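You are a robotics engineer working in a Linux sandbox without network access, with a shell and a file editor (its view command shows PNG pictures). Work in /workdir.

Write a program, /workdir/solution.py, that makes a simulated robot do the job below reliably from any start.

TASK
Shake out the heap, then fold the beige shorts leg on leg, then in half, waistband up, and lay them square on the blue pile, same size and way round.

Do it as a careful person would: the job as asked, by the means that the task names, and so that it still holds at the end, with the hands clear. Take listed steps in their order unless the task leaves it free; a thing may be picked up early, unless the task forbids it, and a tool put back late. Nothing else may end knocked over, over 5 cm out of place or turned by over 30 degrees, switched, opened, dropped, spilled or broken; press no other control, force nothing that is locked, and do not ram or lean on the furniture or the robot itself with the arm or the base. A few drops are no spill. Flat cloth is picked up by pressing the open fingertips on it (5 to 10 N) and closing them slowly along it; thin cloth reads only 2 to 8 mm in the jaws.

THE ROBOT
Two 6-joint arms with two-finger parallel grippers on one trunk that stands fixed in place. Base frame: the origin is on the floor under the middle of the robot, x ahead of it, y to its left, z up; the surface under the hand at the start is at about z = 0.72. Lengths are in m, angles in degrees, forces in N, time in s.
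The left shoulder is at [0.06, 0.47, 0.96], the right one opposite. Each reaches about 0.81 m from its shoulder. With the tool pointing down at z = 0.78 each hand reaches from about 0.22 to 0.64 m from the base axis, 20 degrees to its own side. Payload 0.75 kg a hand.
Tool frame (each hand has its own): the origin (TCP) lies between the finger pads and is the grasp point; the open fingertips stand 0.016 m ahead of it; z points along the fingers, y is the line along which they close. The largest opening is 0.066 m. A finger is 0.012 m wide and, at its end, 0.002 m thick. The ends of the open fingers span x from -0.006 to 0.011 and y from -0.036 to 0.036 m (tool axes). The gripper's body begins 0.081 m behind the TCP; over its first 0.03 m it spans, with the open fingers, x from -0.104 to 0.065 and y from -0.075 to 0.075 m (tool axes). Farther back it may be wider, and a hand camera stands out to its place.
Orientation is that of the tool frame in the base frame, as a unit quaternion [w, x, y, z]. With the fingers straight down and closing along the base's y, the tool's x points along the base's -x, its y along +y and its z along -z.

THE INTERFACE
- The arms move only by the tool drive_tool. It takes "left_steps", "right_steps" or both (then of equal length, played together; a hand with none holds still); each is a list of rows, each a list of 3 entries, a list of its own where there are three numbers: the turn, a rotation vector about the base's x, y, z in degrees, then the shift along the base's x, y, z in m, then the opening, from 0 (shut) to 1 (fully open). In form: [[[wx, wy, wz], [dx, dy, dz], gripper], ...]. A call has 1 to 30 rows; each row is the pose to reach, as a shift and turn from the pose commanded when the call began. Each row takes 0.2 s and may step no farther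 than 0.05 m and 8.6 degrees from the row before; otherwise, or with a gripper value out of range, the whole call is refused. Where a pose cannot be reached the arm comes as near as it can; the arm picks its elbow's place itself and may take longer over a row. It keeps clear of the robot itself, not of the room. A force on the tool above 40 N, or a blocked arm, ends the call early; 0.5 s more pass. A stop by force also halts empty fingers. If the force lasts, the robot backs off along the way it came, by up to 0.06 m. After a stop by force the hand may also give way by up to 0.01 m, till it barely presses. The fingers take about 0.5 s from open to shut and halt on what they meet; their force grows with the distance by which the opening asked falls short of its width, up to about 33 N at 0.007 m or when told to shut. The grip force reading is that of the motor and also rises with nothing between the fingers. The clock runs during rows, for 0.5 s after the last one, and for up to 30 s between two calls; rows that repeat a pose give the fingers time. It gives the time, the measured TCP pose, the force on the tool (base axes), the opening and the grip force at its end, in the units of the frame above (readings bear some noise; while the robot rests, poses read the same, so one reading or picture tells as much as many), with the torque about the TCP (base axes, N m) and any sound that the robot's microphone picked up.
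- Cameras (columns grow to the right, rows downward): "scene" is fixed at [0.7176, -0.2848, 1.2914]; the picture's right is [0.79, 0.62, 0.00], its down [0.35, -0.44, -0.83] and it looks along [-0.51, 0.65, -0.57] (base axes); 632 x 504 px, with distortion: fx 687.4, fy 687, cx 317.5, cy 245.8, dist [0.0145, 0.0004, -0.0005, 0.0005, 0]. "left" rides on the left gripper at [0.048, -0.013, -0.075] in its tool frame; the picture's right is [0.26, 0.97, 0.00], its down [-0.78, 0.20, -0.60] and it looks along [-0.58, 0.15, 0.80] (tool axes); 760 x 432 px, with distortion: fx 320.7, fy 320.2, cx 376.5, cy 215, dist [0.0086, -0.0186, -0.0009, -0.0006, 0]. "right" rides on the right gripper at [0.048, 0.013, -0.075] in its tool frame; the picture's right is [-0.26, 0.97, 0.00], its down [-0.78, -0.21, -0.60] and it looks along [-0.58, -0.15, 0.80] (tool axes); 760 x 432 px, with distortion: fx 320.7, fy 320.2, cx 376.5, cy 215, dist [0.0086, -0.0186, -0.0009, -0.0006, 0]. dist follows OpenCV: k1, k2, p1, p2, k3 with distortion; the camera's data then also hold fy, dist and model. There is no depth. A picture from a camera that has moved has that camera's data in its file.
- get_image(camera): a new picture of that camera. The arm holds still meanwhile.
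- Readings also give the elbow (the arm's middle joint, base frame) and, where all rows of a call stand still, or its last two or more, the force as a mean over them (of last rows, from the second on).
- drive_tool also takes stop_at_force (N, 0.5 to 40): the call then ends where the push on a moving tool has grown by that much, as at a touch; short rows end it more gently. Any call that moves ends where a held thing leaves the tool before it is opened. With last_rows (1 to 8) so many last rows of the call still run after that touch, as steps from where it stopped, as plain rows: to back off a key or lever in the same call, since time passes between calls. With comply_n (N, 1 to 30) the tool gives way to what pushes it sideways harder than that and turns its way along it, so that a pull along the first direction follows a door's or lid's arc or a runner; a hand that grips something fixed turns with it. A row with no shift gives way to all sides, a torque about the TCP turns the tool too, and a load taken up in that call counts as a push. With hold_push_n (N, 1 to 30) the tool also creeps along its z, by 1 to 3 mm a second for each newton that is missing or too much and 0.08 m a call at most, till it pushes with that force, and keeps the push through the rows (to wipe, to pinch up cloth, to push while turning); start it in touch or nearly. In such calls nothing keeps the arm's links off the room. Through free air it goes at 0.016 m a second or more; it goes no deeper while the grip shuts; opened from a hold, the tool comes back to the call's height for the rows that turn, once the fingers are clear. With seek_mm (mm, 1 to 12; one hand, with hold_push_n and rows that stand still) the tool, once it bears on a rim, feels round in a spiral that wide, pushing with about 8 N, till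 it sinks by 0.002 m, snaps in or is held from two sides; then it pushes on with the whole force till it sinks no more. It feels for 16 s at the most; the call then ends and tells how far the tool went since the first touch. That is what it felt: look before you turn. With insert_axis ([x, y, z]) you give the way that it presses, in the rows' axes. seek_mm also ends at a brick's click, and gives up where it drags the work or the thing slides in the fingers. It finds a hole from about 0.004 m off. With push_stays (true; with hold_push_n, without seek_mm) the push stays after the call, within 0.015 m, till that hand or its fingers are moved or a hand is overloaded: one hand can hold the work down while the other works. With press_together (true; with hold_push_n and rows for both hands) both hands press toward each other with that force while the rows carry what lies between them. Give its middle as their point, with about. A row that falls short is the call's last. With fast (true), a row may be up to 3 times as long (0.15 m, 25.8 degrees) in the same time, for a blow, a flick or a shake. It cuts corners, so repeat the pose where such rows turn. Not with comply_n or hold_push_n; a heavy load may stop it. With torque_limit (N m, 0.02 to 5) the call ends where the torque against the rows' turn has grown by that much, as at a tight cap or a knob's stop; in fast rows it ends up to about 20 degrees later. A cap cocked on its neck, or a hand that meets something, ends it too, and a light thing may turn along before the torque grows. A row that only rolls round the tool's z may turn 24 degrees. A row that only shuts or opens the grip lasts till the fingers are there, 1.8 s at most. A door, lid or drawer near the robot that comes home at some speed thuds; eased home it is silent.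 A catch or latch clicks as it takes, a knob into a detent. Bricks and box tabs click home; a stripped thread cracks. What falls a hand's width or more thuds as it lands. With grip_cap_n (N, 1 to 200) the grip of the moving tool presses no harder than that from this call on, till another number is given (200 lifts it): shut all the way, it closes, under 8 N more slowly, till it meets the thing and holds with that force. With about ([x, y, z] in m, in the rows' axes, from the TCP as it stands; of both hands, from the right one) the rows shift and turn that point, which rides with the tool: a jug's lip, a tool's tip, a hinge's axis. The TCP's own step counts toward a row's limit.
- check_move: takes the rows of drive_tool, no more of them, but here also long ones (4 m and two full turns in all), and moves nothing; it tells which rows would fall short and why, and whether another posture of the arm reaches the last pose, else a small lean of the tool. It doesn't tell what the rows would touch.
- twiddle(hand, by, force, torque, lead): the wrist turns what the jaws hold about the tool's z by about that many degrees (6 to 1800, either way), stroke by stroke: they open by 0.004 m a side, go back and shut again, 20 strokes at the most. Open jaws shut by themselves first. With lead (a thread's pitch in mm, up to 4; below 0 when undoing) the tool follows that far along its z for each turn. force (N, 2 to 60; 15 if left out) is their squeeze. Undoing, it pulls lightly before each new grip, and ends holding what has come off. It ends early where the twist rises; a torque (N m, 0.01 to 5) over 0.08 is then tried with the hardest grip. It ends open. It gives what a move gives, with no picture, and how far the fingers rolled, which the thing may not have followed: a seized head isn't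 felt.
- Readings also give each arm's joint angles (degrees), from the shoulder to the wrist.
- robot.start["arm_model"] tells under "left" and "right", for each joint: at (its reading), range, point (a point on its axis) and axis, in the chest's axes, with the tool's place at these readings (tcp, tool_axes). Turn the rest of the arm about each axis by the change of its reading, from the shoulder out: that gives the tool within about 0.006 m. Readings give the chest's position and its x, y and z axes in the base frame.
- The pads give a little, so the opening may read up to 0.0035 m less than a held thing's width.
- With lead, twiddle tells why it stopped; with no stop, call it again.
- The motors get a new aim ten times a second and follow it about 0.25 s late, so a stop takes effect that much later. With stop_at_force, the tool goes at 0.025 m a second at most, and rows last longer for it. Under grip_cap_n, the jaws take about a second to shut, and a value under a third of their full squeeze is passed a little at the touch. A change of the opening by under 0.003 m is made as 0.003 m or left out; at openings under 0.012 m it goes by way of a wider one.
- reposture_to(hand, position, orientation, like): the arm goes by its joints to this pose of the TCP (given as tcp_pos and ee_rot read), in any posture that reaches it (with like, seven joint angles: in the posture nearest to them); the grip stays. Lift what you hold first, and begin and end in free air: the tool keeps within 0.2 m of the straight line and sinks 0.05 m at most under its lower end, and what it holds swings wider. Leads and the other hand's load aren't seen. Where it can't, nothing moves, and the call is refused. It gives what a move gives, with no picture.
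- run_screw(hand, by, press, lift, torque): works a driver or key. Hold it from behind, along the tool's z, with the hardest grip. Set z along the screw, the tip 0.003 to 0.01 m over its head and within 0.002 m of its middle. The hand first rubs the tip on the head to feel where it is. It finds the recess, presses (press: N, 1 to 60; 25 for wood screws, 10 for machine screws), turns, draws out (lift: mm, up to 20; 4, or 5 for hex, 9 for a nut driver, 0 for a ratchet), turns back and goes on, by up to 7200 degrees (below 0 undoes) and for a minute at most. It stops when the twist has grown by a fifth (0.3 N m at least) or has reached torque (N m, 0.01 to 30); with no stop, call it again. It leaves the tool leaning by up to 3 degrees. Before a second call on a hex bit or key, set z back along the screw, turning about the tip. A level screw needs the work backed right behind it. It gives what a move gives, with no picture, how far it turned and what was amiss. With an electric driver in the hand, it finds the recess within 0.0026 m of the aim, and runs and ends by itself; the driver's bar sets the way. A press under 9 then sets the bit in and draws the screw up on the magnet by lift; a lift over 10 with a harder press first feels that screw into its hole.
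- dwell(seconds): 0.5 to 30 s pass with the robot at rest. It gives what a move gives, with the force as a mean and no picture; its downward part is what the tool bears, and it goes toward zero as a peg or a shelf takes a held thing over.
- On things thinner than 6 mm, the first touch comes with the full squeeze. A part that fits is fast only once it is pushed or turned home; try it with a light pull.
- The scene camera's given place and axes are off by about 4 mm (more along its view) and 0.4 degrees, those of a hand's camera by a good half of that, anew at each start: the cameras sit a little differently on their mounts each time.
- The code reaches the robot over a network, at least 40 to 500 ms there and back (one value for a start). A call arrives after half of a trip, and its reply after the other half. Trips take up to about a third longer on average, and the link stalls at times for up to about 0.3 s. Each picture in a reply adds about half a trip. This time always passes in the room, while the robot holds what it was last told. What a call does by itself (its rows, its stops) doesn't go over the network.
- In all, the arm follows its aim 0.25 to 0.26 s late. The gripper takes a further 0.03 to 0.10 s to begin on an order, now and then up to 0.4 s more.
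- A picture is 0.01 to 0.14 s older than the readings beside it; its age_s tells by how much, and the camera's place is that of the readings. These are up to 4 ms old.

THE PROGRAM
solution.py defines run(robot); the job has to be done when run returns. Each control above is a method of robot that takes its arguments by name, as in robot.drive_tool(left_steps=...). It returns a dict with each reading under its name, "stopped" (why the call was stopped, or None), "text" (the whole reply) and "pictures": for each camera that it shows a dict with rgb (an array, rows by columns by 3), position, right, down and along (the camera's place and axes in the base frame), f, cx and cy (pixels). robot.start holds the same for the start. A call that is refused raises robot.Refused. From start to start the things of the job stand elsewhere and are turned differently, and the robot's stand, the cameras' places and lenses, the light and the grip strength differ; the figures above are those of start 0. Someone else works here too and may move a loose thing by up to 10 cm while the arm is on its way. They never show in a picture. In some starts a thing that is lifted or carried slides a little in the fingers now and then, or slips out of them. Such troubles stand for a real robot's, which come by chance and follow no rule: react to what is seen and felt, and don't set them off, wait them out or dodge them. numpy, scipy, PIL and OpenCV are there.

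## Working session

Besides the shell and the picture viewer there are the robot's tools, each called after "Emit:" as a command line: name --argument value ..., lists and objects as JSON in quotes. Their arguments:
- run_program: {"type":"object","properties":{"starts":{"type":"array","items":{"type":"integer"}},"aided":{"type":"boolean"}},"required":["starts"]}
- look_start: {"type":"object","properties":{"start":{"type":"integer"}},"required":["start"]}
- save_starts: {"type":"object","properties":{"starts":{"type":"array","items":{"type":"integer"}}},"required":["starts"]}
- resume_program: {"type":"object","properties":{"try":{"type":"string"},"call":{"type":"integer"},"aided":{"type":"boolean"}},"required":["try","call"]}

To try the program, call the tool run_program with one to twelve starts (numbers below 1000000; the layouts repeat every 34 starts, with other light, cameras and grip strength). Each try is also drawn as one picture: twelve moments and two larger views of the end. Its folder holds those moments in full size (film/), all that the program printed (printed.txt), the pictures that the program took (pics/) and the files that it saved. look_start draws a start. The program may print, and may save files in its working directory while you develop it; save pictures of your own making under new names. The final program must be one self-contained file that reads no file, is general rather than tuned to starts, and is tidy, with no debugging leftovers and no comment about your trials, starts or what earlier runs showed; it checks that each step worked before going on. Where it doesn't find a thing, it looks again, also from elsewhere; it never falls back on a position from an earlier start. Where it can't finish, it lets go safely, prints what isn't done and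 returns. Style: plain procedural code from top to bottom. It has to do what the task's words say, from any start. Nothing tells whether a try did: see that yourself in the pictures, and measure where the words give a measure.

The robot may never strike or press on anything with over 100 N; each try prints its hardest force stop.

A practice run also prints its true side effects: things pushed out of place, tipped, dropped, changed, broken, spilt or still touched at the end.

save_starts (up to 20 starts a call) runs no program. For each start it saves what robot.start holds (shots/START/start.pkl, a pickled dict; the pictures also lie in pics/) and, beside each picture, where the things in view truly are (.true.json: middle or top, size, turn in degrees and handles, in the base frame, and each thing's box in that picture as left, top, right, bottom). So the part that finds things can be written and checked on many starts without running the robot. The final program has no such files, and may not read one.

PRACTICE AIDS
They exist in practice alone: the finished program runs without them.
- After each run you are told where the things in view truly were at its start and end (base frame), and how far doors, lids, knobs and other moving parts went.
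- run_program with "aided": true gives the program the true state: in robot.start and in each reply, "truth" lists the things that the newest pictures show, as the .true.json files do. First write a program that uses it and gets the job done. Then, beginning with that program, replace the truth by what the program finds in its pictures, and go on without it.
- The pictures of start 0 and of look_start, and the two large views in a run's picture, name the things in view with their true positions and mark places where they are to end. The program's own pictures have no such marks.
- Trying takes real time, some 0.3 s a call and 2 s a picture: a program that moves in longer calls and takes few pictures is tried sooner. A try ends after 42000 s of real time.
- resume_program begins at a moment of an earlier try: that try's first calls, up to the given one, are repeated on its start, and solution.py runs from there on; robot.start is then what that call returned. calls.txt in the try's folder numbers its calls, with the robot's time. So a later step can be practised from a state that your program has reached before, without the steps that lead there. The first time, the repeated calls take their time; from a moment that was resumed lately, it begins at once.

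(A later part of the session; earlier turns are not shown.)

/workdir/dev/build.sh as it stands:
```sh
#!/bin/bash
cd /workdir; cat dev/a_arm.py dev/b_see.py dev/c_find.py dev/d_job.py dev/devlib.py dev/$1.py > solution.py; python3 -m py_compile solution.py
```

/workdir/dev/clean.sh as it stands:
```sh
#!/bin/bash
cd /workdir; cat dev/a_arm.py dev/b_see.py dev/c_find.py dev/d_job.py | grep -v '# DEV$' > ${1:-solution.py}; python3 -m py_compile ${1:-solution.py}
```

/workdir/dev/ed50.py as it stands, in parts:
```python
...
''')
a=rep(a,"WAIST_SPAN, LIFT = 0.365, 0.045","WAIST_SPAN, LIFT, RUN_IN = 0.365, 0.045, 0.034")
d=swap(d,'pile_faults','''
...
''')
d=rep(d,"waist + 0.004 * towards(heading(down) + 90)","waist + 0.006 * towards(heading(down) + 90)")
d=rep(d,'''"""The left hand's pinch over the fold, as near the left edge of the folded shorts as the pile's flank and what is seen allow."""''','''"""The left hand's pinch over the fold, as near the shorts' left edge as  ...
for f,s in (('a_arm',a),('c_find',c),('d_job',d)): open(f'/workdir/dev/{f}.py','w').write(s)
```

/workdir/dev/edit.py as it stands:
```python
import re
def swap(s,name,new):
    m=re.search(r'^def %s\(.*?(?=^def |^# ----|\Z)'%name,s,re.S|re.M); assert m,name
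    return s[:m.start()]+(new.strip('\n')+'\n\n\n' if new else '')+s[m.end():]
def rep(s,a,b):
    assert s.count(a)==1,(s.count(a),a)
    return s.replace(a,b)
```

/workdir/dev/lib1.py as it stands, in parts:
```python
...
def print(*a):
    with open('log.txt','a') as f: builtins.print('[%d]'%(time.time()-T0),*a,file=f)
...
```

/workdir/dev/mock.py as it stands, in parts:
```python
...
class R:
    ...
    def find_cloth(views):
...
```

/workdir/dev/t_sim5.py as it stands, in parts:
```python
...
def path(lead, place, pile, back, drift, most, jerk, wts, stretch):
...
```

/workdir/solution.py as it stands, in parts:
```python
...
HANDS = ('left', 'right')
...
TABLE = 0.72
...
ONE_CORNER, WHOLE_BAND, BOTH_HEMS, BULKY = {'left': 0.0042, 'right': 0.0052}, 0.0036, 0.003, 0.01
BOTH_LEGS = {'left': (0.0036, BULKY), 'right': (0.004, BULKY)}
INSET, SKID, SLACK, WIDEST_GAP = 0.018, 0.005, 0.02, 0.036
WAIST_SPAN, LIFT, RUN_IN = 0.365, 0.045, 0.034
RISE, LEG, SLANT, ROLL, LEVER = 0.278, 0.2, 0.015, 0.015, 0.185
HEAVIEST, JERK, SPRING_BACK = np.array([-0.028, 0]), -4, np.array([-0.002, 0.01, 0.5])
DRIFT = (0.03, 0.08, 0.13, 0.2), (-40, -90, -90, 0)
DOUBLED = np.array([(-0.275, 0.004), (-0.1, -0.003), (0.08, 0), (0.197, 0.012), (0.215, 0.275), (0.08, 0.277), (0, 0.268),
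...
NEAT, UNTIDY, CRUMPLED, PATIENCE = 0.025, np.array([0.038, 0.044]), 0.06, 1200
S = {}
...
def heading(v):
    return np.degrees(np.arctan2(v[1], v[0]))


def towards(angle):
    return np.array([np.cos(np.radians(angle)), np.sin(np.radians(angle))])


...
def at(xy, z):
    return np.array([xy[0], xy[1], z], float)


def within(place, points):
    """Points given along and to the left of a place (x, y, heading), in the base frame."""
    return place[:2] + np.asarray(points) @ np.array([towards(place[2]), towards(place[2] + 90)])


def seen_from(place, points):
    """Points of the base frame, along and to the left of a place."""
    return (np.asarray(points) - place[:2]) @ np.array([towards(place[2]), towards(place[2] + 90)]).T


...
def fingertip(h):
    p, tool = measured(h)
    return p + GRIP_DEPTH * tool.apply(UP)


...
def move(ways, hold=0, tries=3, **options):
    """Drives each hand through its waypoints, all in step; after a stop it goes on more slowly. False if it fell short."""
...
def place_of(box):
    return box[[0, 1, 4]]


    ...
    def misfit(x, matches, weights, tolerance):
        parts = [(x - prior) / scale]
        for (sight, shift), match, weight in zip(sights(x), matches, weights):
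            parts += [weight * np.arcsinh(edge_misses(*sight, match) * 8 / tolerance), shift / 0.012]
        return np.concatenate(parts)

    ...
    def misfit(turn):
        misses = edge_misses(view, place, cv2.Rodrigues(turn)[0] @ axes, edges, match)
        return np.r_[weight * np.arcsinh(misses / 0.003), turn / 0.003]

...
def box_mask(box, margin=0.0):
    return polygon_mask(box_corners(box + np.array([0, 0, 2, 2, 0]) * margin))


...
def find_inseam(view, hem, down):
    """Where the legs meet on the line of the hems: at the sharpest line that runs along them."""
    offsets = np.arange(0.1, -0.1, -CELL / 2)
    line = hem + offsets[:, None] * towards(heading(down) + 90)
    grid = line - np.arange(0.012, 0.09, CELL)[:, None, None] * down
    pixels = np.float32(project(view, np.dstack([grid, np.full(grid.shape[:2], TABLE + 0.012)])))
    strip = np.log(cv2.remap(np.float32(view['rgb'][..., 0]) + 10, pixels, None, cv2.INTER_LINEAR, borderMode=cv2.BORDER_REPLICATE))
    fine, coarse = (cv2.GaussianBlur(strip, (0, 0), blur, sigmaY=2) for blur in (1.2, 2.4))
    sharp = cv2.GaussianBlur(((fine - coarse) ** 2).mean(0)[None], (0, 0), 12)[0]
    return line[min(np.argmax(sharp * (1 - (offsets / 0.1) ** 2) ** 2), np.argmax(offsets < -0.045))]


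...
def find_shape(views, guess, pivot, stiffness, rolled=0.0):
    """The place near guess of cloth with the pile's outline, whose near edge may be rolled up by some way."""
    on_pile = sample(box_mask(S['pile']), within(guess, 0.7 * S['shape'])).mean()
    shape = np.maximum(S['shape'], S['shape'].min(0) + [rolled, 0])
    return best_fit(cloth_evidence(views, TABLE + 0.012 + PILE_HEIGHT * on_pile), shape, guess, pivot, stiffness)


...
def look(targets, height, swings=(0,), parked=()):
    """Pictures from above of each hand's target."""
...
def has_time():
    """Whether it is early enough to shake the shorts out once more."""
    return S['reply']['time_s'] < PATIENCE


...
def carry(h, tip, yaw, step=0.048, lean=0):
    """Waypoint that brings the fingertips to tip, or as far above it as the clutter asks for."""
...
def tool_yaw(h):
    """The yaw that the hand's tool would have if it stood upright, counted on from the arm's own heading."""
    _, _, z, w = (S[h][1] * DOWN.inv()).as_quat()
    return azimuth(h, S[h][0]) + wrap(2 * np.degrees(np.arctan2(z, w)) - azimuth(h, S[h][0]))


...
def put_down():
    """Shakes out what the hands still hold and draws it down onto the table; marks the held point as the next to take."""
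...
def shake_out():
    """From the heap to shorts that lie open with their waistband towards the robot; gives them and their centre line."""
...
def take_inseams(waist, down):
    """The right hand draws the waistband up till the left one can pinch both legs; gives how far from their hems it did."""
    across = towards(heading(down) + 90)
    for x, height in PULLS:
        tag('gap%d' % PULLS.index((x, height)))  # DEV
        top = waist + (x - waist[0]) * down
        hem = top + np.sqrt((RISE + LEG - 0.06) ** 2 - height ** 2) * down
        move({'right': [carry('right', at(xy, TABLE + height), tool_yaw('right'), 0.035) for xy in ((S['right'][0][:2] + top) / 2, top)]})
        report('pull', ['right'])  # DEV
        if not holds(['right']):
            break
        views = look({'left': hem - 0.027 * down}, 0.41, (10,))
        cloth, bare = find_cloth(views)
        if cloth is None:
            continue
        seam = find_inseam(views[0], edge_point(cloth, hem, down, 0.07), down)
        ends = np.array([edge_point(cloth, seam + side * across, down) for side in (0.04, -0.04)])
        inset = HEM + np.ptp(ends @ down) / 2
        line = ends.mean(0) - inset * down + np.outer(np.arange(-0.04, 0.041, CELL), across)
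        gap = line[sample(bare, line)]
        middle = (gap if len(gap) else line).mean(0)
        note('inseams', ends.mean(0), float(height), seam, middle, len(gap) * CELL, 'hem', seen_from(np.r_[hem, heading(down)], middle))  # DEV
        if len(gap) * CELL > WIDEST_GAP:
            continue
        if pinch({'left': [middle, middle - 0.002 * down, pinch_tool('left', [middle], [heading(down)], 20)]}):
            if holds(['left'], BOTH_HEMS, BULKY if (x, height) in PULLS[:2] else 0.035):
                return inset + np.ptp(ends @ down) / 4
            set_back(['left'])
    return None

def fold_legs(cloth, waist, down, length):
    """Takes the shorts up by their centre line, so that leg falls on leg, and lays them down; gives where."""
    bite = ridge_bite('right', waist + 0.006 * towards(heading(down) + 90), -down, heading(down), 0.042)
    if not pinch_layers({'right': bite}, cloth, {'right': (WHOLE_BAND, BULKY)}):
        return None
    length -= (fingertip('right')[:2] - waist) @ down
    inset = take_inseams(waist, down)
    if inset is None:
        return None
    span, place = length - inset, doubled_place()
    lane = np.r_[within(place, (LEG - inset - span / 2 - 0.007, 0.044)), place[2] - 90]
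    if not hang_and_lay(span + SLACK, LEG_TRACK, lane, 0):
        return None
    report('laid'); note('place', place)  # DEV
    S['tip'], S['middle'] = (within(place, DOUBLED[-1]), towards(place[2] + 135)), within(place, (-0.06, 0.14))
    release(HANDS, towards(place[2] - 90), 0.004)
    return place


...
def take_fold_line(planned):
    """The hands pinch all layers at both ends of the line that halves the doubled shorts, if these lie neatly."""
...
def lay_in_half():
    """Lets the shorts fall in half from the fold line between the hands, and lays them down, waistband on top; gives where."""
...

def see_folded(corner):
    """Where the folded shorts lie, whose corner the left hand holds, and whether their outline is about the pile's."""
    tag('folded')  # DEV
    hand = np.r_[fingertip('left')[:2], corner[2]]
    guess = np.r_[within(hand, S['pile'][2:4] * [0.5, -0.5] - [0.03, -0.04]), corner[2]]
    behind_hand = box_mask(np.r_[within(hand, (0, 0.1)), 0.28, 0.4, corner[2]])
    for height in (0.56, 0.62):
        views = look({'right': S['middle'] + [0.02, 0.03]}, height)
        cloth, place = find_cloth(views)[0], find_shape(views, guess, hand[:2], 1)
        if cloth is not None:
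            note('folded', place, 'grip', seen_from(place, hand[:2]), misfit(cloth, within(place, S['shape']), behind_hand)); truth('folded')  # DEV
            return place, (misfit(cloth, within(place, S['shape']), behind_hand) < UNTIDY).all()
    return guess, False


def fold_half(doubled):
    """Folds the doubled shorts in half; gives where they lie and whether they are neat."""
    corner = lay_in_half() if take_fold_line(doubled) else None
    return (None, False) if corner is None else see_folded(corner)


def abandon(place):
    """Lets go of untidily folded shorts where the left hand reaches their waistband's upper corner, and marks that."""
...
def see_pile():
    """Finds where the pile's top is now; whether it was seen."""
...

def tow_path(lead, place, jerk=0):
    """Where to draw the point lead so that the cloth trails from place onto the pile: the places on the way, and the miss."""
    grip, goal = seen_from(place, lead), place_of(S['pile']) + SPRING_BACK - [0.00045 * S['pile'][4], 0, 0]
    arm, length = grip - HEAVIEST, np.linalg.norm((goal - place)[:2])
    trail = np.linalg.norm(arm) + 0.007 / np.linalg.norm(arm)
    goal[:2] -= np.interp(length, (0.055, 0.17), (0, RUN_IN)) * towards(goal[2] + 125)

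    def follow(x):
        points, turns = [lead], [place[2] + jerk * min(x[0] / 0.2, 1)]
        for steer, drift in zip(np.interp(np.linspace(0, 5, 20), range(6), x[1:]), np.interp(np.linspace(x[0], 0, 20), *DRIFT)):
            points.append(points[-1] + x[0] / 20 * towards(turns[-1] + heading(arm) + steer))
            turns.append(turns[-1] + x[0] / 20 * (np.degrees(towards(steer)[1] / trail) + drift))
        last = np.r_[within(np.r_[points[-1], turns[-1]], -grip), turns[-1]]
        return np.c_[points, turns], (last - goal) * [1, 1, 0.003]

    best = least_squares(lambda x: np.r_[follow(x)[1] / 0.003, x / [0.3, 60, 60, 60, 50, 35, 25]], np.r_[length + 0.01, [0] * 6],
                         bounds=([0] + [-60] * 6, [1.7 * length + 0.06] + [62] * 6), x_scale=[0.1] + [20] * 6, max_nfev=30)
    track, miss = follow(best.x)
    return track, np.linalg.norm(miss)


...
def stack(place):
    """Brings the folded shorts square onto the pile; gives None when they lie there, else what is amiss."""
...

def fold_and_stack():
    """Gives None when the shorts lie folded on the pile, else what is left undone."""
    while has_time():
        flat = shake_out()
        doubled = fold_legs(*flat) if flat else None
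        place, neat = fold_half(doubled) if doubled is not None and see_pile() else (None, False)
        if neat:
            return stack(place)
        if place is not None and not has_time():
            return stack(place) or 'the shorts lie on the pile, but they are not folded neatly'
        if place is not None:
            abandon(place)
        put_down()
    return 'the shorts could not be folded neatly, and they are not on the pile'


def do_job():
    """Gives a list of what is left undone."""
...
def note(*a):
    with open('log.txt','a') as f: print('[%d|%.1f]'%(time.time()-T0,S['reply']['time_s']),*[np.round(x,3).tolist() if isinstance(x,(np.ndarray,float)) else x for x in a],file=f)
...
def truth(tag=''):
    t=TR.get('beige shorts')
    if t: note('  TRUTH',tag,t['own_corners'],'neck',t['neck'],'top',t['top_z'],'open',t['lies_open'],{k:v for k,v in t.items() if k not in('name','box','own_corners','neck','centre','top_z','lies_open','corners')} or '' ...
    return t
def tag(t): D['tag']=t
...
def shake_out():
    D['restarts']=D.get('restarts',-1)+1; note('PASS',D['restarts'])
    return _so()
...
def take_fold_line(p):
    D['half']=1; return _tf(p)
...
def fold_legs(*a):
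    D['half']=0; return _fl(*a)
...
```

```bash
cd /workdir/dev; cat > ed51.py <<'EOF'
from edit import *
a,c,d=(open(f'/workdir/dev/{f}_050.py').read() for f in ('a_arm','c_find','d_job'))
a=rep(a,"HEAVIEST, JERK, SPRING_BACK = np.array([-0.028, 0]), -4, np.array([-0.002, 0.01, 0.5])\nDRIFT = (0.03, 0.08, 0.13, 0.2), (-40, -90, -90, 0)",
"HEAVIEST, DRIFT, JERK, SPRING_BACK = np.array([-0.028, 0]), -15, -4, np.array([0.008, 0.017, 3])")
a=rep(a,"WAIST_SPAN, LIFT, RUN_IN = 0.365, 0.045, 0.034","WAIST_SPAN, LIFT = 0.365, 0.045")
a=rep(a,"BOTH_LEGS = {'left': (0.0036, BULKY), 'right': (0.004, BULKY)}","BOTH_LEGS = {h: (0.004, BULKY) for h in HANDS}")
d=swap(d,'tow_path','''
def tow_path(lead, place, jerk=0):
    """Where to draw the point lead so that the cloth trails from place onto the pile: the places on the way, and the miss."""
    grip, goal = seen_from(place, lead), place_of(S['pile']) + SPRING_BACK - [0.00045 * S['pile'][4], 0, 0]
    arm, length = grip - HEAVIEST, np.linalg.norm((goal - place)[:2]) + 0.01
    trail = np.linalg.norm(arm) + 0.007 / np.linalg.norm(arm)

    def follow(x):
        points, turns = [lead], [place[2] + jerk * min(x[0] / 0.2, 1)]
        for steer in np.interp(np.linspace(0, 5, 20), range(6), x[1:]):
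            points.append(points[-1] + x[0] / 20 * towards(turns[-1] + heading(arm) + steer))
            turns.append(turns[-1] + x[0] / 20 * (np.degrees(towards(steer)[1] / trail) + DRIFT))
        last = np.r_[within(np.r_[points[-1], turns[-1]], -grip), turns[-1]]
        return np.c_[points, turns], (last - goal) * [1, 1, 0.003]

    best = least_squares(lambda x: np.r_[follow(x)[1] / 0.003, x / [0.3, 60, 60, 60, 50, 35, 25]], np.r_[length, np.zeros(6)],
                         bounds=([0] + [-60] * 6, [1.7 * length + 0.05] + [65] * 6), x_scale=[0.1] + [20] * 6, max_nfev=30)
    track, miss = follow(best.x)
    return track, np.linalg.norm(miss)
''')
d=rep(d,"waist + 0.006 * towards(heading(down) + 90)","waist + 0.004 * towards(heading(down) + 90)")
d=rep(d,"middle = (gap if len(gap) else line).mean(0)\n","middle = (gap if len(gap) else line).mean(0) + 0.004 * across\n")
d=rep(d,"""        move({'right': [carry('right', at(xy, TABLE + height), tool_yaw('right'), 0.035) for xy in ((S['right'][0][:2] + top) / 2, top)]})
""","""        halfway = (S['right'][0][:2] + top) / 2
        move({'right': [carry('right', at(xy, TABLE + height), tool_yaw('right'), 0.035) for xy in (halfway, top)]})
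""")
d=swap(d,'see_folded','''
def see_folded(corner):
    """Where the folded shorts lie, whose corner the left hand holds, and how far their outline is off the pile's."""
    tag('folded')  # DEV
    hand = np.r_[fingertip('left')[:2], corner[2]]
    guess = np.r_[within(hand, S['pile'][2:4] * [0.5, -0.5] - [0.03, -0.04]), corner[2]]
    behind_hand = box_mask(np.r_[within(hand, (0, 0.1)), 0.28, 0.4, corner[2]])
    for height in (0.56, 0.62):
        views = look({'right': S['middle'] + [0.02, 0.03]}, height)
        cloth, place = find_cloth(views)[0], find_shape(views, guess, hand[:2], 1)
        if cloth is not None:
            note('folded', place, 'grip', seen_from(place, hand[:2]), misfit(cloth, within(place, S['shape']), behind_hand)); truth('folded')  # DEV
            return place, misfit(cloth, within(place, S['shape']), behind_hand)
    return guess, np.full(2, np.inf)
''')
d=swap(d,'fold_half','''
def fold_half(doubled):
    """Folds the doubled shorts in half; gives where they lie and how far their outline is off, or None."""
    corner = lay_in_half() if see_pile() and take_fold_line(doubled) else None
    return None if corner is None else see_folded(corner)
''')
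d=swap(d,'fold_and_stack','''
def fold_and_stack():
    """Gives None when the shorts lie folded on the pile, else what is left undone."""
    while has_time():
        flat = shake_out()
        doubled = fold_legs(*flat) if flat else None
        folded = None if doubled is None else fold_half(doubled)
        if folded:
            place, off = folded
            if (off < UNTIDY).all():
                return stack(place)
            if off.max() < CRUMPLED or not has_time():
                return stack(place) or 'the shorts lie on the pile, but they may not be folded neatly'
            abandon(place)
        put_down()
    return 'the shorts could not be folded neatly, and they are not on the pile'
''')
c=rep(c,"""    strip = np.log(cv2.remap(np.float32(view['rgb'][..., 0]) + 10, pixels, None, cv2.INTER_LINEAR, borderMode=cv2.BORDER_REPLICATE))
""","""    red = np.float32(view['rgb'][..., 0]) + 10
    strip = np.log(cv2.remap(red, pixels, None, cv2.INTER_LINEAR, borderMode=cv2.BORDER_REPLICATE))
""")
for f,s in (('a_arm',a),('c_find',c),('d_job',d)): open(f'/workdir/dev/{f}.py','w').write(s)
EOF
python3 ed51.py && ./build.sh e42 && cd /workdir && timeout 550 python3 dev/mock.py 181 2>&1 | tail -5; dev/clean.sh; awk 'length>130{print FILENAME": "FNR": "length}' solution.py; wc -l solution.py
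```

```text
[1|182.7] place [0.57, 0.1, 103.0]
[3|216.4] place [0.43, 0.31, -25.0]
[4|246.3] RESULT the blue pile has shifted
Not done: the blue pile has shifted.
181 time 266 basket
solution.py: 636: 132
solution.py: 1212: 133
solution.py: 1235: 131
1535 solution.py
```

```bash
cd /workdir; cp solution.py dev/clean_051.py; sed -n '636p;1212p;1235p' solution.py
```

```text
        waist, hem = (edge_line(cloth, *within(place, end)) for end in ([(-RISE, 0.18), (-RISE, 0.04)], [(LEG, 0.07), (LEG, 0.25)]))
        bites = {h: edge_bite(h, end - SIDE[h] * across * INSET, -down, [heading(-SIDE[h] * across)]) for h, end in zip(HANDS, ends)}
        return (((place - HANDIEST) / [0.03, 0.04, 6]) ** 2).sum() + 3 * np.exp(-clearance(room, place, DOUBLED * [1, 1.1]) / 0.02)
```

Emit:
run_program --starts '[544,545,546,547,548,549,550,551,552,553,554,555]'

```text
start 544: the program ran to its end; ended at 330 s after 174 calls; force stops 0; side effects: none; picture: runs/051_start544/film.png
truly, at the start (base frame, m): beige shorts middle [0.449, 0.131, 0.753], its own corners (two of the hem, then the upper outer ends) [[0.403, 0.141, 0.721], [0.412, 0.012, 0.721], [0.517, 0.013, 0.726], [0.542, 0.161, 0.722]], the middle of its top edge [0.469, 0.055, 0.721], 18% lying open; work basket middle [0.552, -0.249, 0.765], turned -9.0 degrees; folded blue shorts middle [0.417, 0.541, 0.752], turned -74.0 degrees; folded blue shorts middle [0.42, 0.548, 0.736], turned -77.0 degrees; pile board middle [0.419, 0.547, 0.724], turned -76.0 degrees
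truly, at the end (base frame, m): beige shorts middle [0.399, 0.555, 0.771], its own corners (two of the hem, then the upper outer ends) [[0.503, 0.403, 0.761], [0.519, 0.448, 0.76], [0.548, 0.569, 0.77], [0.538, 0.554, 0.786]], the middle of its top edge [0.503, 0.717, 0.764], 30% lying open; folded blue shorts middle [0.401, 0.544, 0.752], turned -71.0 degrees; folded blue shorts middle [0.42, 0.548, 0.736], turned -77.0 degrees; pile board middle [0.419, 0.547, 0.724], turned -76.0 degrees; work basket middle [0.557, -0.248, 0.765], turned -10.0 degrees

start 545: the program ran to its end; ended at 227 s after 131 calls; force stops 0; side effects: none; picture: runs/051_start545/film.png
truly, at the start (base frame, m): beige shorts middle [0.411, 0.089, 0.753], its own corners (two of the hem, then the upper outer ends) [[0.457, 0.079, 0.721], [0.448, 0.209, 0.721], [0.343, 0.207, 0.726], [0.318, 0.059, 0.722]], the middle of its top edge [0.391, 0.165, 0.721], 18% lying open; folded blue shorts middle [0.401, 0.532, 0.752], turned -90.0 degrees; work basket middle [0.597, -0.237, 0.765], turned -16.0 degrees; pile board middle [0.405, 0.537, 0.724], turned -92.0 degrees; folded blue shorts middle [0.407, 0.538, 0.736], turned -93.0 degrees
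truly, at the end (base frame, m): beige shorts middle [0.396, 0.553, 0.771], its own corners (two of the hem, then the upper outer ends) [[0.451, 0.373, 0.773], [0.475, 0.407, 0.771], [0.55, 0.519, 0.775], [0.522, 0.509, 0.795]], the middle of its top edge [0.532, 0.686, 0.785], 31% lying open; folded blue shorts middle [0.4, 0.533, 0.752], turned -90.0 degrees; folded blue shorts middle [0.407, 0.538, 0.736], turned -93.0 degrees; pile board middle [0.405, 0.537, 0.724], turned -91.0 degrees

start 546: the program ran to its end; ended at 272 s after 139 calls; force stops 0; side effects: none; picture: runs/051_start546/film.png
truly, at the start (base frame, m): beige shorts middle [0.461, -0.061, 0.753], its own corners (two of the hem, then the upper outer ends) [[0.507, -0.071, 0.721], [0.498, 0.059, 0.721], [0.393, 0.057, 0.726], [0.368, -0.091, 0.722]], the middle of its top edge [0.441, 0.015, 0.721], 18% lying open; work basket middle [0.628, -0.385, 0.765], turned -24.0 degrees
truly, at the end (base frame, m): beige shorts middle [0.455, 0.409, 0.772], its own corners (two of the hem, then the upper outer ends) [[0.471, 0.246, 0.761], [0.473, 0.225, 0.746], [0.581, 0.32, 0.77], [0.554, 0.347, 0.795]], the middle of its top edge [0.625, 0.495, 0.765], 31% lying open; folded blue shorts middle [0.446, 0.389, 0.752], turned -107.0 degrees; folded blue shorts middle [0.454, 0.391, 0.736], turned -111.0 degrees; pile board middle [0.453, 0.39, 0.724], turned -109.0 degrees; work basket middle [0.625, -0.386, 0.765], turned -25.0 degrees

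start 547: the program ran to its end; ended at 576 s after 282 calls; force stops 0; side effects: none; picture: runs/051_start547/film.png
truly, at the start (base frame, m): beige shorts middle [0.449, -0.019, 0.753], its own corners (two of the hem, then the upper outer ends) [[0.403, -0.009, 0.721], [0.412, -0.139, 0.721], [0.517, -0.137, 0.726], [0.542, 0.011, 0.722]], the middle of its top edge [0.469, -0.095, 0.721], 18% lying open; work basket middle [0.638, -0.421, 0.765], turned -3.0 degrees
truly, at the end (base frame, m): beige shorts middle [0.429, 0.447, 0.771], its own corners (two of the hem, then the upper outer ends) [[0.544, 0.298, 0.773], [0.499, 0.284, 0.773], [0.56, 0.448, 0.777], [0.587, 0.452, 0.759]], the middle of its top edge [0.547, 0.603, 0.762], 31% lying open; folded blue shorts middle [0.455, 0.427, 0.752], turned -74.0 degrees; folded blue shorts middle [0.461, 0.433, 0.736], turned -77.0 degrees; pile board middle [0.46, 0.431, 0.724], turned -76.0 degrees

start 548: the program ran to its end; ended at 401 s after 188 calls; force stops 0; side effects: none; picture: runs/051_start548/film.png
truly, at the start (base frame, m): beige shorts middle [0.449, 0.031, 0.753], its own corners (two of the hem, then the upper outer ends) [[0.403, 0.041, 0.721], [0.412, -0.089, 0.721], [0.517, -0.087, 0.726], [0.542, 0.061, 0.722]], the middle of its top edge [0.469, -0.045, 0.721], 18% lying open; folded blue shorts middle [0.394, 0.459, 0.752], turned -86.0 degrees; pile board middle [0.398, 0.464, 0.724], turned -87.0 degrees; folded blue shorts middle [0.4, 0.465, 0.736], turned -89.0 degrees
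truly, at the end (base frame, m): beige shorts middle [0.371, 0.479, 0.771], its own corners (two of the hem, then the upper outer ends) [[0.436, 0.339, 0.762], [0.473, 0.337, 0.767], [0.517, 0.458, 0.778], [0.519, 0.461, 0.789]], the middle of its top edge [0.523, 0.597, 0.763], 30% lying open; folded blue shorts middle [0.394, 0.459, 0.752], turned -86.0 degrees; folded blue shorts middle [0.399, 0.466, 0.736], turned -89.0 degrees; pile board middle [0.398, 0.464, 0.724], turned -87.0 degrees; work basket middle [0.631, -0.364, 0.765], turned 5.0 degrees

start 549: the program ran to its end; ended at 666 s after 351 calls; force stops 0; side effects: none; picture: runs/051_start549/film.png
truly, at the start (base frame, m): beige shorts middle [0.449, -0.019, 0.753], its own corners (two of the hem, then the upper outer ends) [[0.403, -0.009, 0.721], [0.412, -0.139, 0.721], [0.517, -0.137, 0.726], [0.542, 0.011, 0.722]], the middle of its top edge [0.469, -0.095, 0.721], 18% lying open; work basket middle [0.616, -0.398, 0.765], turned -3.0 degrees
truly, at the end (base frame, m): beige shorts middle [0.449, 0.4, 0.773], its own corners (two of the hem, then the upper outer ends) [[0.484, 0.223, 0.76], [0.449, 0.255, 0.764], [0.527, 0.305, 0.776], [0.58, 0.32, 0.751]], the middle of its top edge [0.624, 0.444, 0.771], 31% lying open; folded blue shorts middle [0.442, 0.373, 0.752], turned -109.0 degrees; folded blue shorts middle [0.448, 0.375, 0.736], turned -112.0 degrees; pile board middle [0.447, 0.375, 0.724], turned -111.0 degrees; work basket middle [0.614, -0.395, 0.765], turned -3.0 degrees

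start 550: the program ran to its end; ended at 323 s after 162 calls; force stops 0; side effects: none; picture: runs/051_start550/film.png
truly, at the start (base frame, m): beige shorts middle [0.411, 0.189, 0.753], its own corners (two of the hem, then the upper outer ends) [[0.457, 0.179, 0.721], [0.448, 0.309, 0.721], [0.343, 0.307, 0.726], [0.318, 0.159, 0.722]], the middle of its top edge [0.391, 0.265, 0.721], 18% lying open; work basket middle [0.573, -0.131, 0.765], turned -9.0 degrees; folded blue shorts middle [0.401, 0.631, 0.752], turned -74.0 degrees; folded blue shorts middle [0.404, 0.638, 0.736], turned -76.0 degrees; pile board middle [0.403, 0.637, 0.724], turned -75.0 degrees
truly, at the end (base frame, m): beige shorts middle [0.365, 0.647, 0.773], its own corners (two of the hem, then the upper outer ends) [[0.454, 0.486, 0.761], [0.488, 0.53, 0.765], [0.519, 0.662, 0.761], [0.509, 0.661, 0.801]], the middle of its top edge [0.466, 0.803, 0.788], 32% lying open; folded blue shorts middle [0.4, 0.631, 0.752], turned -74.0 degrees; folded blue shorts middle [0.404, 0.638, 0.736], turned -76.0 degrees; pile board middle [0.403, 0.637, 0.724], turned -75.0 degrees

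start 551: the program ran to its end; ended at 271 s after 135 calls; force stops 0; side effects: none; picture: runs/051_start551/film.png
truly, at the start (base frame, m): beige shorts middle [0.449, 0.181, 0.753], its own corners (two of the hem, then the upper outer ends) [[0.403, 0.191, 0.721], [0.412, 0.062, 0.721], [0.517, 0.063, 0.726], [0.542, 0.211, 0.722]], the middle of its top edge [0.469, 0.105, 0.721], 18% lying open; folded blue shorts middle [0.384, 0.602, 0.752], turned -78.0 degrees; pile board middle [0.387, 0.608, 0.724], turned -79.0 degrees
truly, at the end (base frame, m): beige shorts middle [0.357, 0.622, 0.771], its own corners (two of the hem, then the upper outer ends) [[0.435, 0.462, 0.766], [0.466, 0.495, 0.774], [0.506, 0.597, 0.773], [0.502, 0.596, 0.791]], the middle of its top edge [0.487, 0.767, 0.778], 30% lying open; folded blue shorts middle [0.383, 0.603, 0.752], turned -78.0 degrees; folded blue shorts middle [0.388, 0.61, 0.736], turned -80.0 degrees; pile board middle [0.387, 0.608, 0.724], turned -79.0 degrees

start 552: the program ran to its end; ended at 275 s after 135 calls; force stops 0; side effects: none; picture: runs/051_start552/film.png
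truly, at the start (base frame, m): beige shorts middle [0.449, 0.081, 0.753], its own corners (two of the hem, then the upper outer ends) [[0.403, 0.091, 0.721], [0.412, -0.038, 0.721], [0.517, -0.037, 0.726], [0.542, 0.111, 0.722]], the middle of its top edge [0.469, 0.005, 0.721], 18% lying open; folded blue shorts middle [0.39, 0.533, 0.752], turned -85.0 degrees; work basket middle [0.58, -0.293, 0.765], turned 5.0 degrees; folded blue shorts middle [0.396, 0.54, 0.736], turned -88.0 degrees; pile board middle [0.394, 0.539, 0.724], turned -87.0 degrees
truly, at the end (base frame, m): beige shorts middle [0.38, 0.562, 0.772], its own corners (two of the hem, then the upper outer ends) [[0.426, 0.386, 0.767], [0.476, 0.411, 0.763], [0.522, 0.524, 0.774], [0.52, 0.527, 0.792]], the middle of its top edge [0.52, 0.694, 0.775], 32% lying open; folded blue shorts middle [0.39, 0.534, 0.752], turned -85.0 degrees; pile board middle [0.394, 0.539, 0.724], turned -87.0 degrees; work basket middle [0.576, -0.289, 0.765], turned 5.0 degrees

start 553: the program ran to its end; ended at 315 s after 148 calls; force stops 0; side effects: none; picture: runs/051_start553/film.png
truly, at the start (base frame, m): beige shorts middle [0.449, -0.019, 0.753], its own corners (two of the hem, then the upper outer ends) [[0.403, -0.009, 0.721], [0.412, -0.139, 0.721], [0.517, -0.137, 0.726], [0.542, 0.011, 0.722]], the middle of its top edge [0.469, -0.095, 0.721], 18% lying open; folded blue shorts middle [0.46, 0.416, 0.752], turned -79.0 degrees; pile board middle [0.463, 0.422, 0.724], turned -80.0 degrees; folded blue shorts middle [0.464, 0.423, 0.736], turned -82.0 degrees
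truly, at the end (base frame, m): beige shorts middle [0.437, 0.436, 0.771], its own corners (two of the hem, then the upper outer ends) [[0.516, 0.267, 0.763], [0.543, 0.271, 0.773], [0.584, 0.419, 0.78], [0.566, 0.419, 0.797]], the middle of its top edge [0.548, 0.586, 0.771], 31% lying open; folded blue shorts middle [0.459, 0.417, 0.752], turned -79.0 degrees; folded blue shorts middle [0.464, 0.424, 0.736], turned -82.0 degrees; pile board middle [0.463, 0.422, 0.724], turned -80.0 degrees; work basket middle [0.583, -0.369, 0.765], turned 16.0 degrees

start 554: the program ran to its end; ended at 262 s after 135 calls; force stops 0; side effects: none; picture: runs/051_start554/film.png
truly, at the start (base frame, m): beige shorts middle [0.461, 0.04, 0.753], its own corners (two of the hem, then the upper outer ends) [[0.507, 0.029, 0.721], [0.498, 0.159, 0.721], [0.393, 0.158, 0.726], [0.368, 0.009, 0.722]], the middle of its top edge [0.441, 0.115, 0.721], 18% lying open; folded blue shorts middle [0.421, 0.46, 0.752], turned -89.0 degrees; pile board middle [0.425, 0.466, 0.724], turned -90.0 degrees; folded blue shorts middle [0.426, 0.466, 0.736], turned -92.0 degrees; work basket middle [0.59, -0.285, 0.765], turned -9.0 degrees
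truly, at the end (base frame, m): beige shorts middle [0.409, 0.485, 0.77], its own corners (two of the hem, then the upper outer ends) [[0.45, 0.291, 0.758], [0.498, 0.33, 0.771], [0.549, 0.46, 0.767], [0.538, 0.442, 0.785]], the middle of its top edge [0.539, 0.627, 0.781], 32% lying open; folded blue shorts middle [0.42, 0.461, 0.752], turned -89.0 degrees; folded blue shorts middle [0.426, 0.467, 0.736], turned -92.0 degrees; pile board middle [0.425, 0.466, 0.724], turned -90.0 degrees; work basket middle [0.591, -0.283, 0.765], turned -9.0 degrees

start 555: the program ran to its end; ended at 300 s after 156 calls; force stops 0; side effects: none; picture: runs/051_start555/film.png
truly, at the start (base frame, m): beige shorts middle [0.449, 0.131, 0.753], its own corners (two of the hem, then the upper outer ends) [[0.403, 0.141, 0.721], [0.412, 0.011, 0.721], [0.517, 0.013, 0.726], [0.542, 0.161, 0.722]], the middle of its top edge [0.469, 0.055, 0.721], 18% lying open; folded blue shorts middle [0.388, 0.517, 0.752], turned -90.0 degrees; folded blue shorts middle [0.394, 0.523, 0.736], turned -93.0 degrees; pile board middle [0.392, 0.523, 0.724], turned -91.0 degrees
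truly, at the end (base frame, m): beige shorts middle [0.386, 0.541, 0.771], its own corners (two of the hem, then the upper outer ends) [[0.454, 0.372, 0.763], [0.47, 0.403, 0.785], [0.537, 0.498, 0.756], [0.514, 0.49, 0.792]], the middle of its top edge [0.528, 0.669, 0.778], 30% lying open; folded blue shorts middle [0.379, 0.523, 0.752], turned -87.0 degrees; folded blue shorts middle [0.393, 0.524, 0.736], turned -93.0 degrees; pile board middle [0.392, 0.523, 0.724], turned -91.0 degrees
```

```bash
cd /workdir; for d in runs/051_*; do echo $d $(cat $d/printed.txt | tr '\n' ' '); done; cd dev; cat t_cl.py; python3 t_cl.py 051 all 4 460
```

```text
runs/051_start544
runs/051_start545
runs/051_start546
runs/051_start547
runs/051_start548
runs/051_start549
runs/051_start550
runs/051_start551
runs/051_start552
runs/051_start553
runs/051_start554
runs/051_start555
"""t_cl.py RUN starts cols w : end states of clean runs, from the program's own pictures"""
from t_base import *
import glob
def tool_of(h,pic):
    A=np.array([pic['right'],pic['down'],pic['along']]); sg=SIDE[h]
    B=np.array([[.26*sg,.97,0],[-.78,.205*sg,-.6],[-.58,.15*sg,.8]]); R=Rot.align_vectors(A,B)[0]
    return np.array(pic['position'])-R.apply([.048,-.013*sg,-.075]),R
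def CV(f,width=.066):
    h=f.split('_')[-1][:-4]; pic=load(f)
    if h in HANDS:
        q=inverse(h,*tool_of(h,pic))[0]; sg=-SIDE[h]; q=q*[sg,1,1,sg,1,sg]; S['reply']={h+'_width':width,h+'_joint angles':np.r_[q[:2],0,q[2:]]}
    v=make_view(h,pic); v['file']=f; return v
def files(run,s): return sorted(glob.glob(f'/workdir/runs/{run:03d}_start{s}/pics/*.png'))
def prepare(run,s):
    F=files(run,s); c=f'/workdir/tmp/cl_{run}_{s}.pkl'
    if os.path.exists(c): S.update(pickle.load(open(c,'rb'))); return F
    W=[CV(f) for f in F[:13]]
    S['fit']={'scene':np.zeros(6),'left':np.zeros(12),'right':np.zeros(12)}; S['fit']['table']=guess_table(W); calibrate(W,(0.15,0.08,0.04))
    S['fit']['board']=guess_board(W,fit_box(find_pile(W))); calibrate(W,(0.04,0.02)); p=find_pile(W); S['pile']=fit_box(p); S['shape']=seen_from(place_of(S['pile']),outline(p)); S['basket']=find_basket(W)
    pickle.dump({k:S[k] for k in('fit','pile','shape','basket')},open(c,'wb')); return F
def pile_view(F):
    for f in [f for f in F[13:] if 'left' in f][::-1]:
        v=settle(CV(f)); k=top_view(v,.755)
        if (k[box_mask(S['pile'],-.02)]==BLUE).mean()>.85 and v['place'][2]>1.2 and np.linalg.norm(v['place'][:2]-S['pile'][:2])<.25: return v
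def measure(run,s):
    F=prepare(run,s); pv=pile_view(F); E=[settle(CV(f)) for f in [f for f in F if 'left' in f][-2:]]
    pile=find_pile([pv]) if pv is not None else None
    if pile is not None: S['pile']=fit_box(pile); S['shape']=seen_from(place_of(S['pile']),outline(pile))
    P=place_of(S['pile']); m=blobs(morph((cloth_evidence(E,.772)>0)&box_mask(S['pile'],.08),cv2.MORPH_OPEN,.004))
    im=rgbmap(E,.772); poly(im,within(P,S['shape']),(255,0,0)); txt='no cloth'
    if m:
        q=seen_from(P,outline(m[0])); o=np.r_[S['shape'].min(0)-q.min(0),q.max(0)-S['shape'].max(0)]*1000; poly(im,outline(m[0]),(255,255,0))
        inside=polygon_mask(within(P,S['shape']))
        txt='near %+.0f right %+.0f far %+.0f left %+.0f | size %+.0f %+.0f | out %.0f short %.0f'%(*o,o[0]+o[2],o[1]+o[3],-1000*depth_in(inside)[m[0]].min(),-1000*depth_in(m[0])[inside].min())
    c=np.array(cp(P[:2]),float); M=cv2.getRotationMatrix2D(tuple(c),P[2],1); M[:,2]+=240-c
    return txt,np.ascontiguousarray(cv2.warpAffine(im,M,(480,480)).transpose(1,0,2)[::-1,::-1,::-1]),pv
if __name__=='__main__':
    run=int(sys.argv[1]); ims=[]
    starts=sorted(int(d.split('start')[1]) for d in glob.glob(f'/workdir/runs/{run:03d}_start*')) if sys.argv[2]=='all' else map(int,sys.argv[2].split(','))
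    for s in starts:
        txt,im,pv=measure(run,s); print(s,txt,'' if pv is not None else '(no pile view)'); ims.append(lab(im,str(s)))
    mont(ims,'/workdir/tmp/a.png',int(sys.argv[3]),int(sys.argv[4]))
544 near +2 right -6 far -8 left -11 | size -5 -17 | out 4 short 14 
545 near -3 right -6 far -6 left -10 | size -9 -16 | out -4 short 13 
546 near +2 right -7 far -7 left -10 | size -5 -17 | out 4 short 30 
547 near -6 right -7 far -8 left -11 | size -14 -17 | out -6 short 18 
548 near +14 right -14 far -7 left -10 | size +7 -24 | out 14 short 16 
549 near +7 right -7 far -7 left -11 | size +0 -18 | out 8 short 45 
550 near +17 right -7 far -16 left -9 | size +1 -16 | out 19 short 28 
551 near +11 right -7 far -8 left -11 | size +3 -18 | out 14 short 27 
552 near +5 right -7 far -6 left +1 | size -1 -6 | out 8 short 18 
553 near +3 right -7 far -14 left -11 | size -10 -17 | out 4 short 20 
554 near +4 right -6 far -8 left -12 | size -4 -18 | out 8 short 16 
555 near -2 right -6 far -6 left -10 | size -8 -16 | out -2 short 16 
```

View /workdir/tmp/a.png

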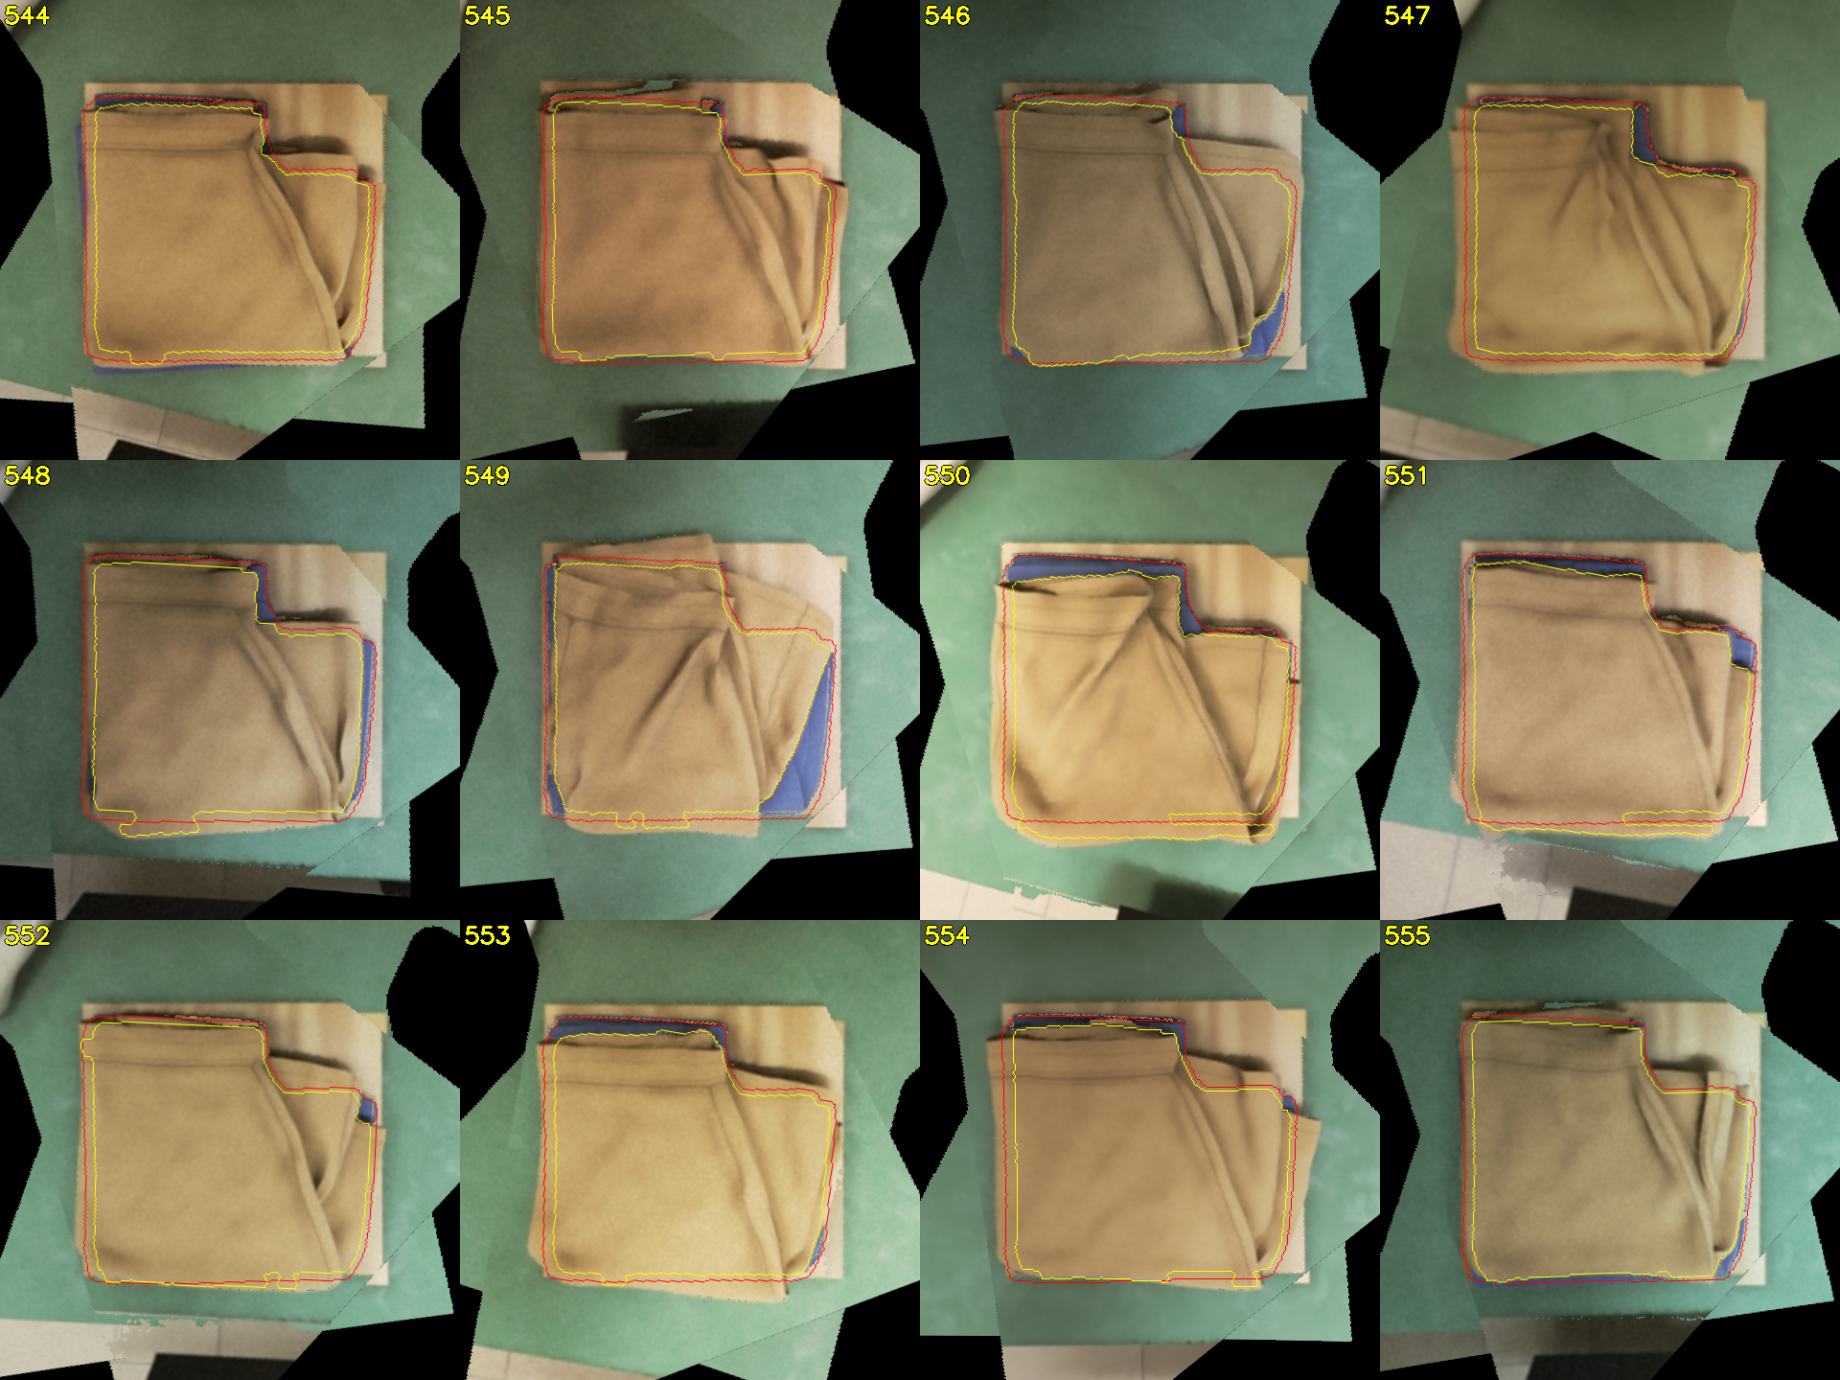

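```bash
cd /workdir/dev; cat t_cl2.py; cat t_cl4.py; for s in 547 549 550 554; do ls /workdir/runs/051_start$s/pics/*.png | wc -l; done; head -5 /workdir/runs/051_start549/calls.txt
```

```text
"""t_cl2.py RUN starts w : doubled, folded, tow pictures, end"""
from t_cl import *
def crop(W,z,P,half=240,lines=()):
    im=rgbmap(W,z)
    for L,c in lines: poly(im,L,c)
    c=np.array(cp(P[:2]),float); M=cv2.getRotationMatrix2D(tuple(c),P[2],240/half); M[:,2]+=240-c
    return np.ascontiguousarray(cv2.warpAffine(im,M,(480,480)).transpose(1,0,2)[::-1,::-1,::-1])
def stages(run,s):
    F=prepare(run,s); pv=pile_view(F); i=F.index(pv['file']); pile=find_pile([pv]); S['pile']=fit_box(pile); S['shape']=seen_from(place_of(S['pile']),outline(pile))
    L=[k for k,f in enumerate(F) if 'left' in f]; e=L[-2]; j=e-1
    while 'right' in F[j-1] and not('left' in F[j-2] and int(os.path.basename(F[j-1])[:3])==int(os.path.basename(F[j-2])[:3])+1): j-=1
    return F[i+1:i+3],F[j],F[j+1:e],[F[k] for k in L[-2:]]
if __name__=='__main__':
  run=int(sys.argv[1]); ims=[]
  for s in map(int,sys.argv[2].split(',')):
    D_,fo,T,E=stages(run,s); P=place_of(S['pile']); sh=(within(P,S['shape']),(255,0,0))
    W=[settle(CV(f)) for f in D_]; m=find_cloth(W)[0]; ims.append(lab(crop(W,.728,np.r_[cells_of(m).mean(0),13],290),str(s)))
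    W=[settle(CV(fo))]; m=find_cloth(W)[0]; ims.append(crop(W,.732,np.r_[cells_of(m).mean(0),-25]))
    for k in (1,3,len(T)-2): W=[settle(CV(T[k]))]; ims.append(lab(crop(W,.76,np.r_[within(P,(0,-.16+.035*k)),P[2]],290,[sh]),'%d/%d'%(k+1,len(T))))
    ims.append(crop([settle(CV(f)) for f in E],.772,P,240,[sh]))
  mont(ims,'/workdir/tmp/a.png',6,int(sys.argv[3]))
"""t_cl4.py RUN starts cols w : the last flat view of clean runs"""
from t_cl2 import *
def flat_files(run,s):
    F=prepare(run,s); i=F.index(pile_view(F)['file']); num=lambda f:int(os.path.basename(f)[:3])
    k=max(k for k in range(13,i-1) if 'left' in F[k] and 'right' in F[k+1] and num(F[k+1])==num(F[k])+1)
    return F[k:k+2],F[k+2:i]
if __name__=='__main__':
  run=int(sys.argv[1]); ims=[]
  for s in map(int,sys.argv[2].split(',')):
    fl,rest=flat_files(run,s); W=[settle(CV(f)) for f in fl]; m=find_cloth(W)[0]; ims.append(lab(crop(W,.726,np.r_[cells_of(m).mean(0),5],320),str(s))); print(s,[os.path.basename(f)[:-4] for f in fl+rest])
  mont(ims,'/workdir/tmp/a.png',int(sys.argv[3]),int(sys.argv[4]))
77
93
48
44
1 1.9 s drive_tool
2 2.0 s get_image
3 2.2 s get_image
4 3.7 s drive_tool
5 3.8 s get_image
```

```bash
cd /workdir/dev; python3 t_cl2.py 051 547,549,550,554,546 320; python3 - <<'EOF'
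import glob,os
for s in (547,549,548):
    print(s,' '.join(os.path.basename(f)[:-4].replace('_left','L').replace('_right','R').lstrip('0') for f in sorted(glob.glob(f'/workdir/runs/051_start{s}/pics/*.png'))[13:]))
EOF
```

```text
547 26R 28L 31L 33L 44L 46L 49L 60L 62L 65L 79R 82R 99L 100R 102L 104L 107R 121L 123L 125L 135L 137L 139L 151R 154R 157R 161R 164R 167R 174R 176R 191L 192R 194L 195R 208L 209R 211L 212R 226L 227R 229L 230R 245L 246R 248R 256L 268L 270L 271R 273L 274R 296R 300R 302R 304R 306R 308R 310R 312R 316L 318L 320R 327R
549 24R 27L 29L 32L 42L 45L 47L 61R 63R 80L 81R 84L 85R 98L 99R 102R 110L 124L 126L 127R 129L 132L 134R 147L 149L 151L 160L 162L 165L 176R 178R 193L 194R 196L 198L 201L 212R 215R 218R 221R 224R 228R 234R 238R 241R 244R 247R 250R 258L 260L 262L 273R 275R 289L 290R 293L 294R 305L 306R 309R 316L 328L 330L 331R 334L 335R 355R 358L 360L 369R 371R 373R 375R 377R 379R 381R 385L 387L 389R 396R
548 26R 28L 31L 34L 44L 47L 49L 64R 67R 71R 74R 77R 94L 95R 98L 99R 112L 113R 116L 117R 130L 131R 133L 134R 150L 151R 153R 161L 174L 176L 177R 179L 180R 193R 196R 198R 201R 203R 205R 207R 209R 213L 216L 218R 225R
```

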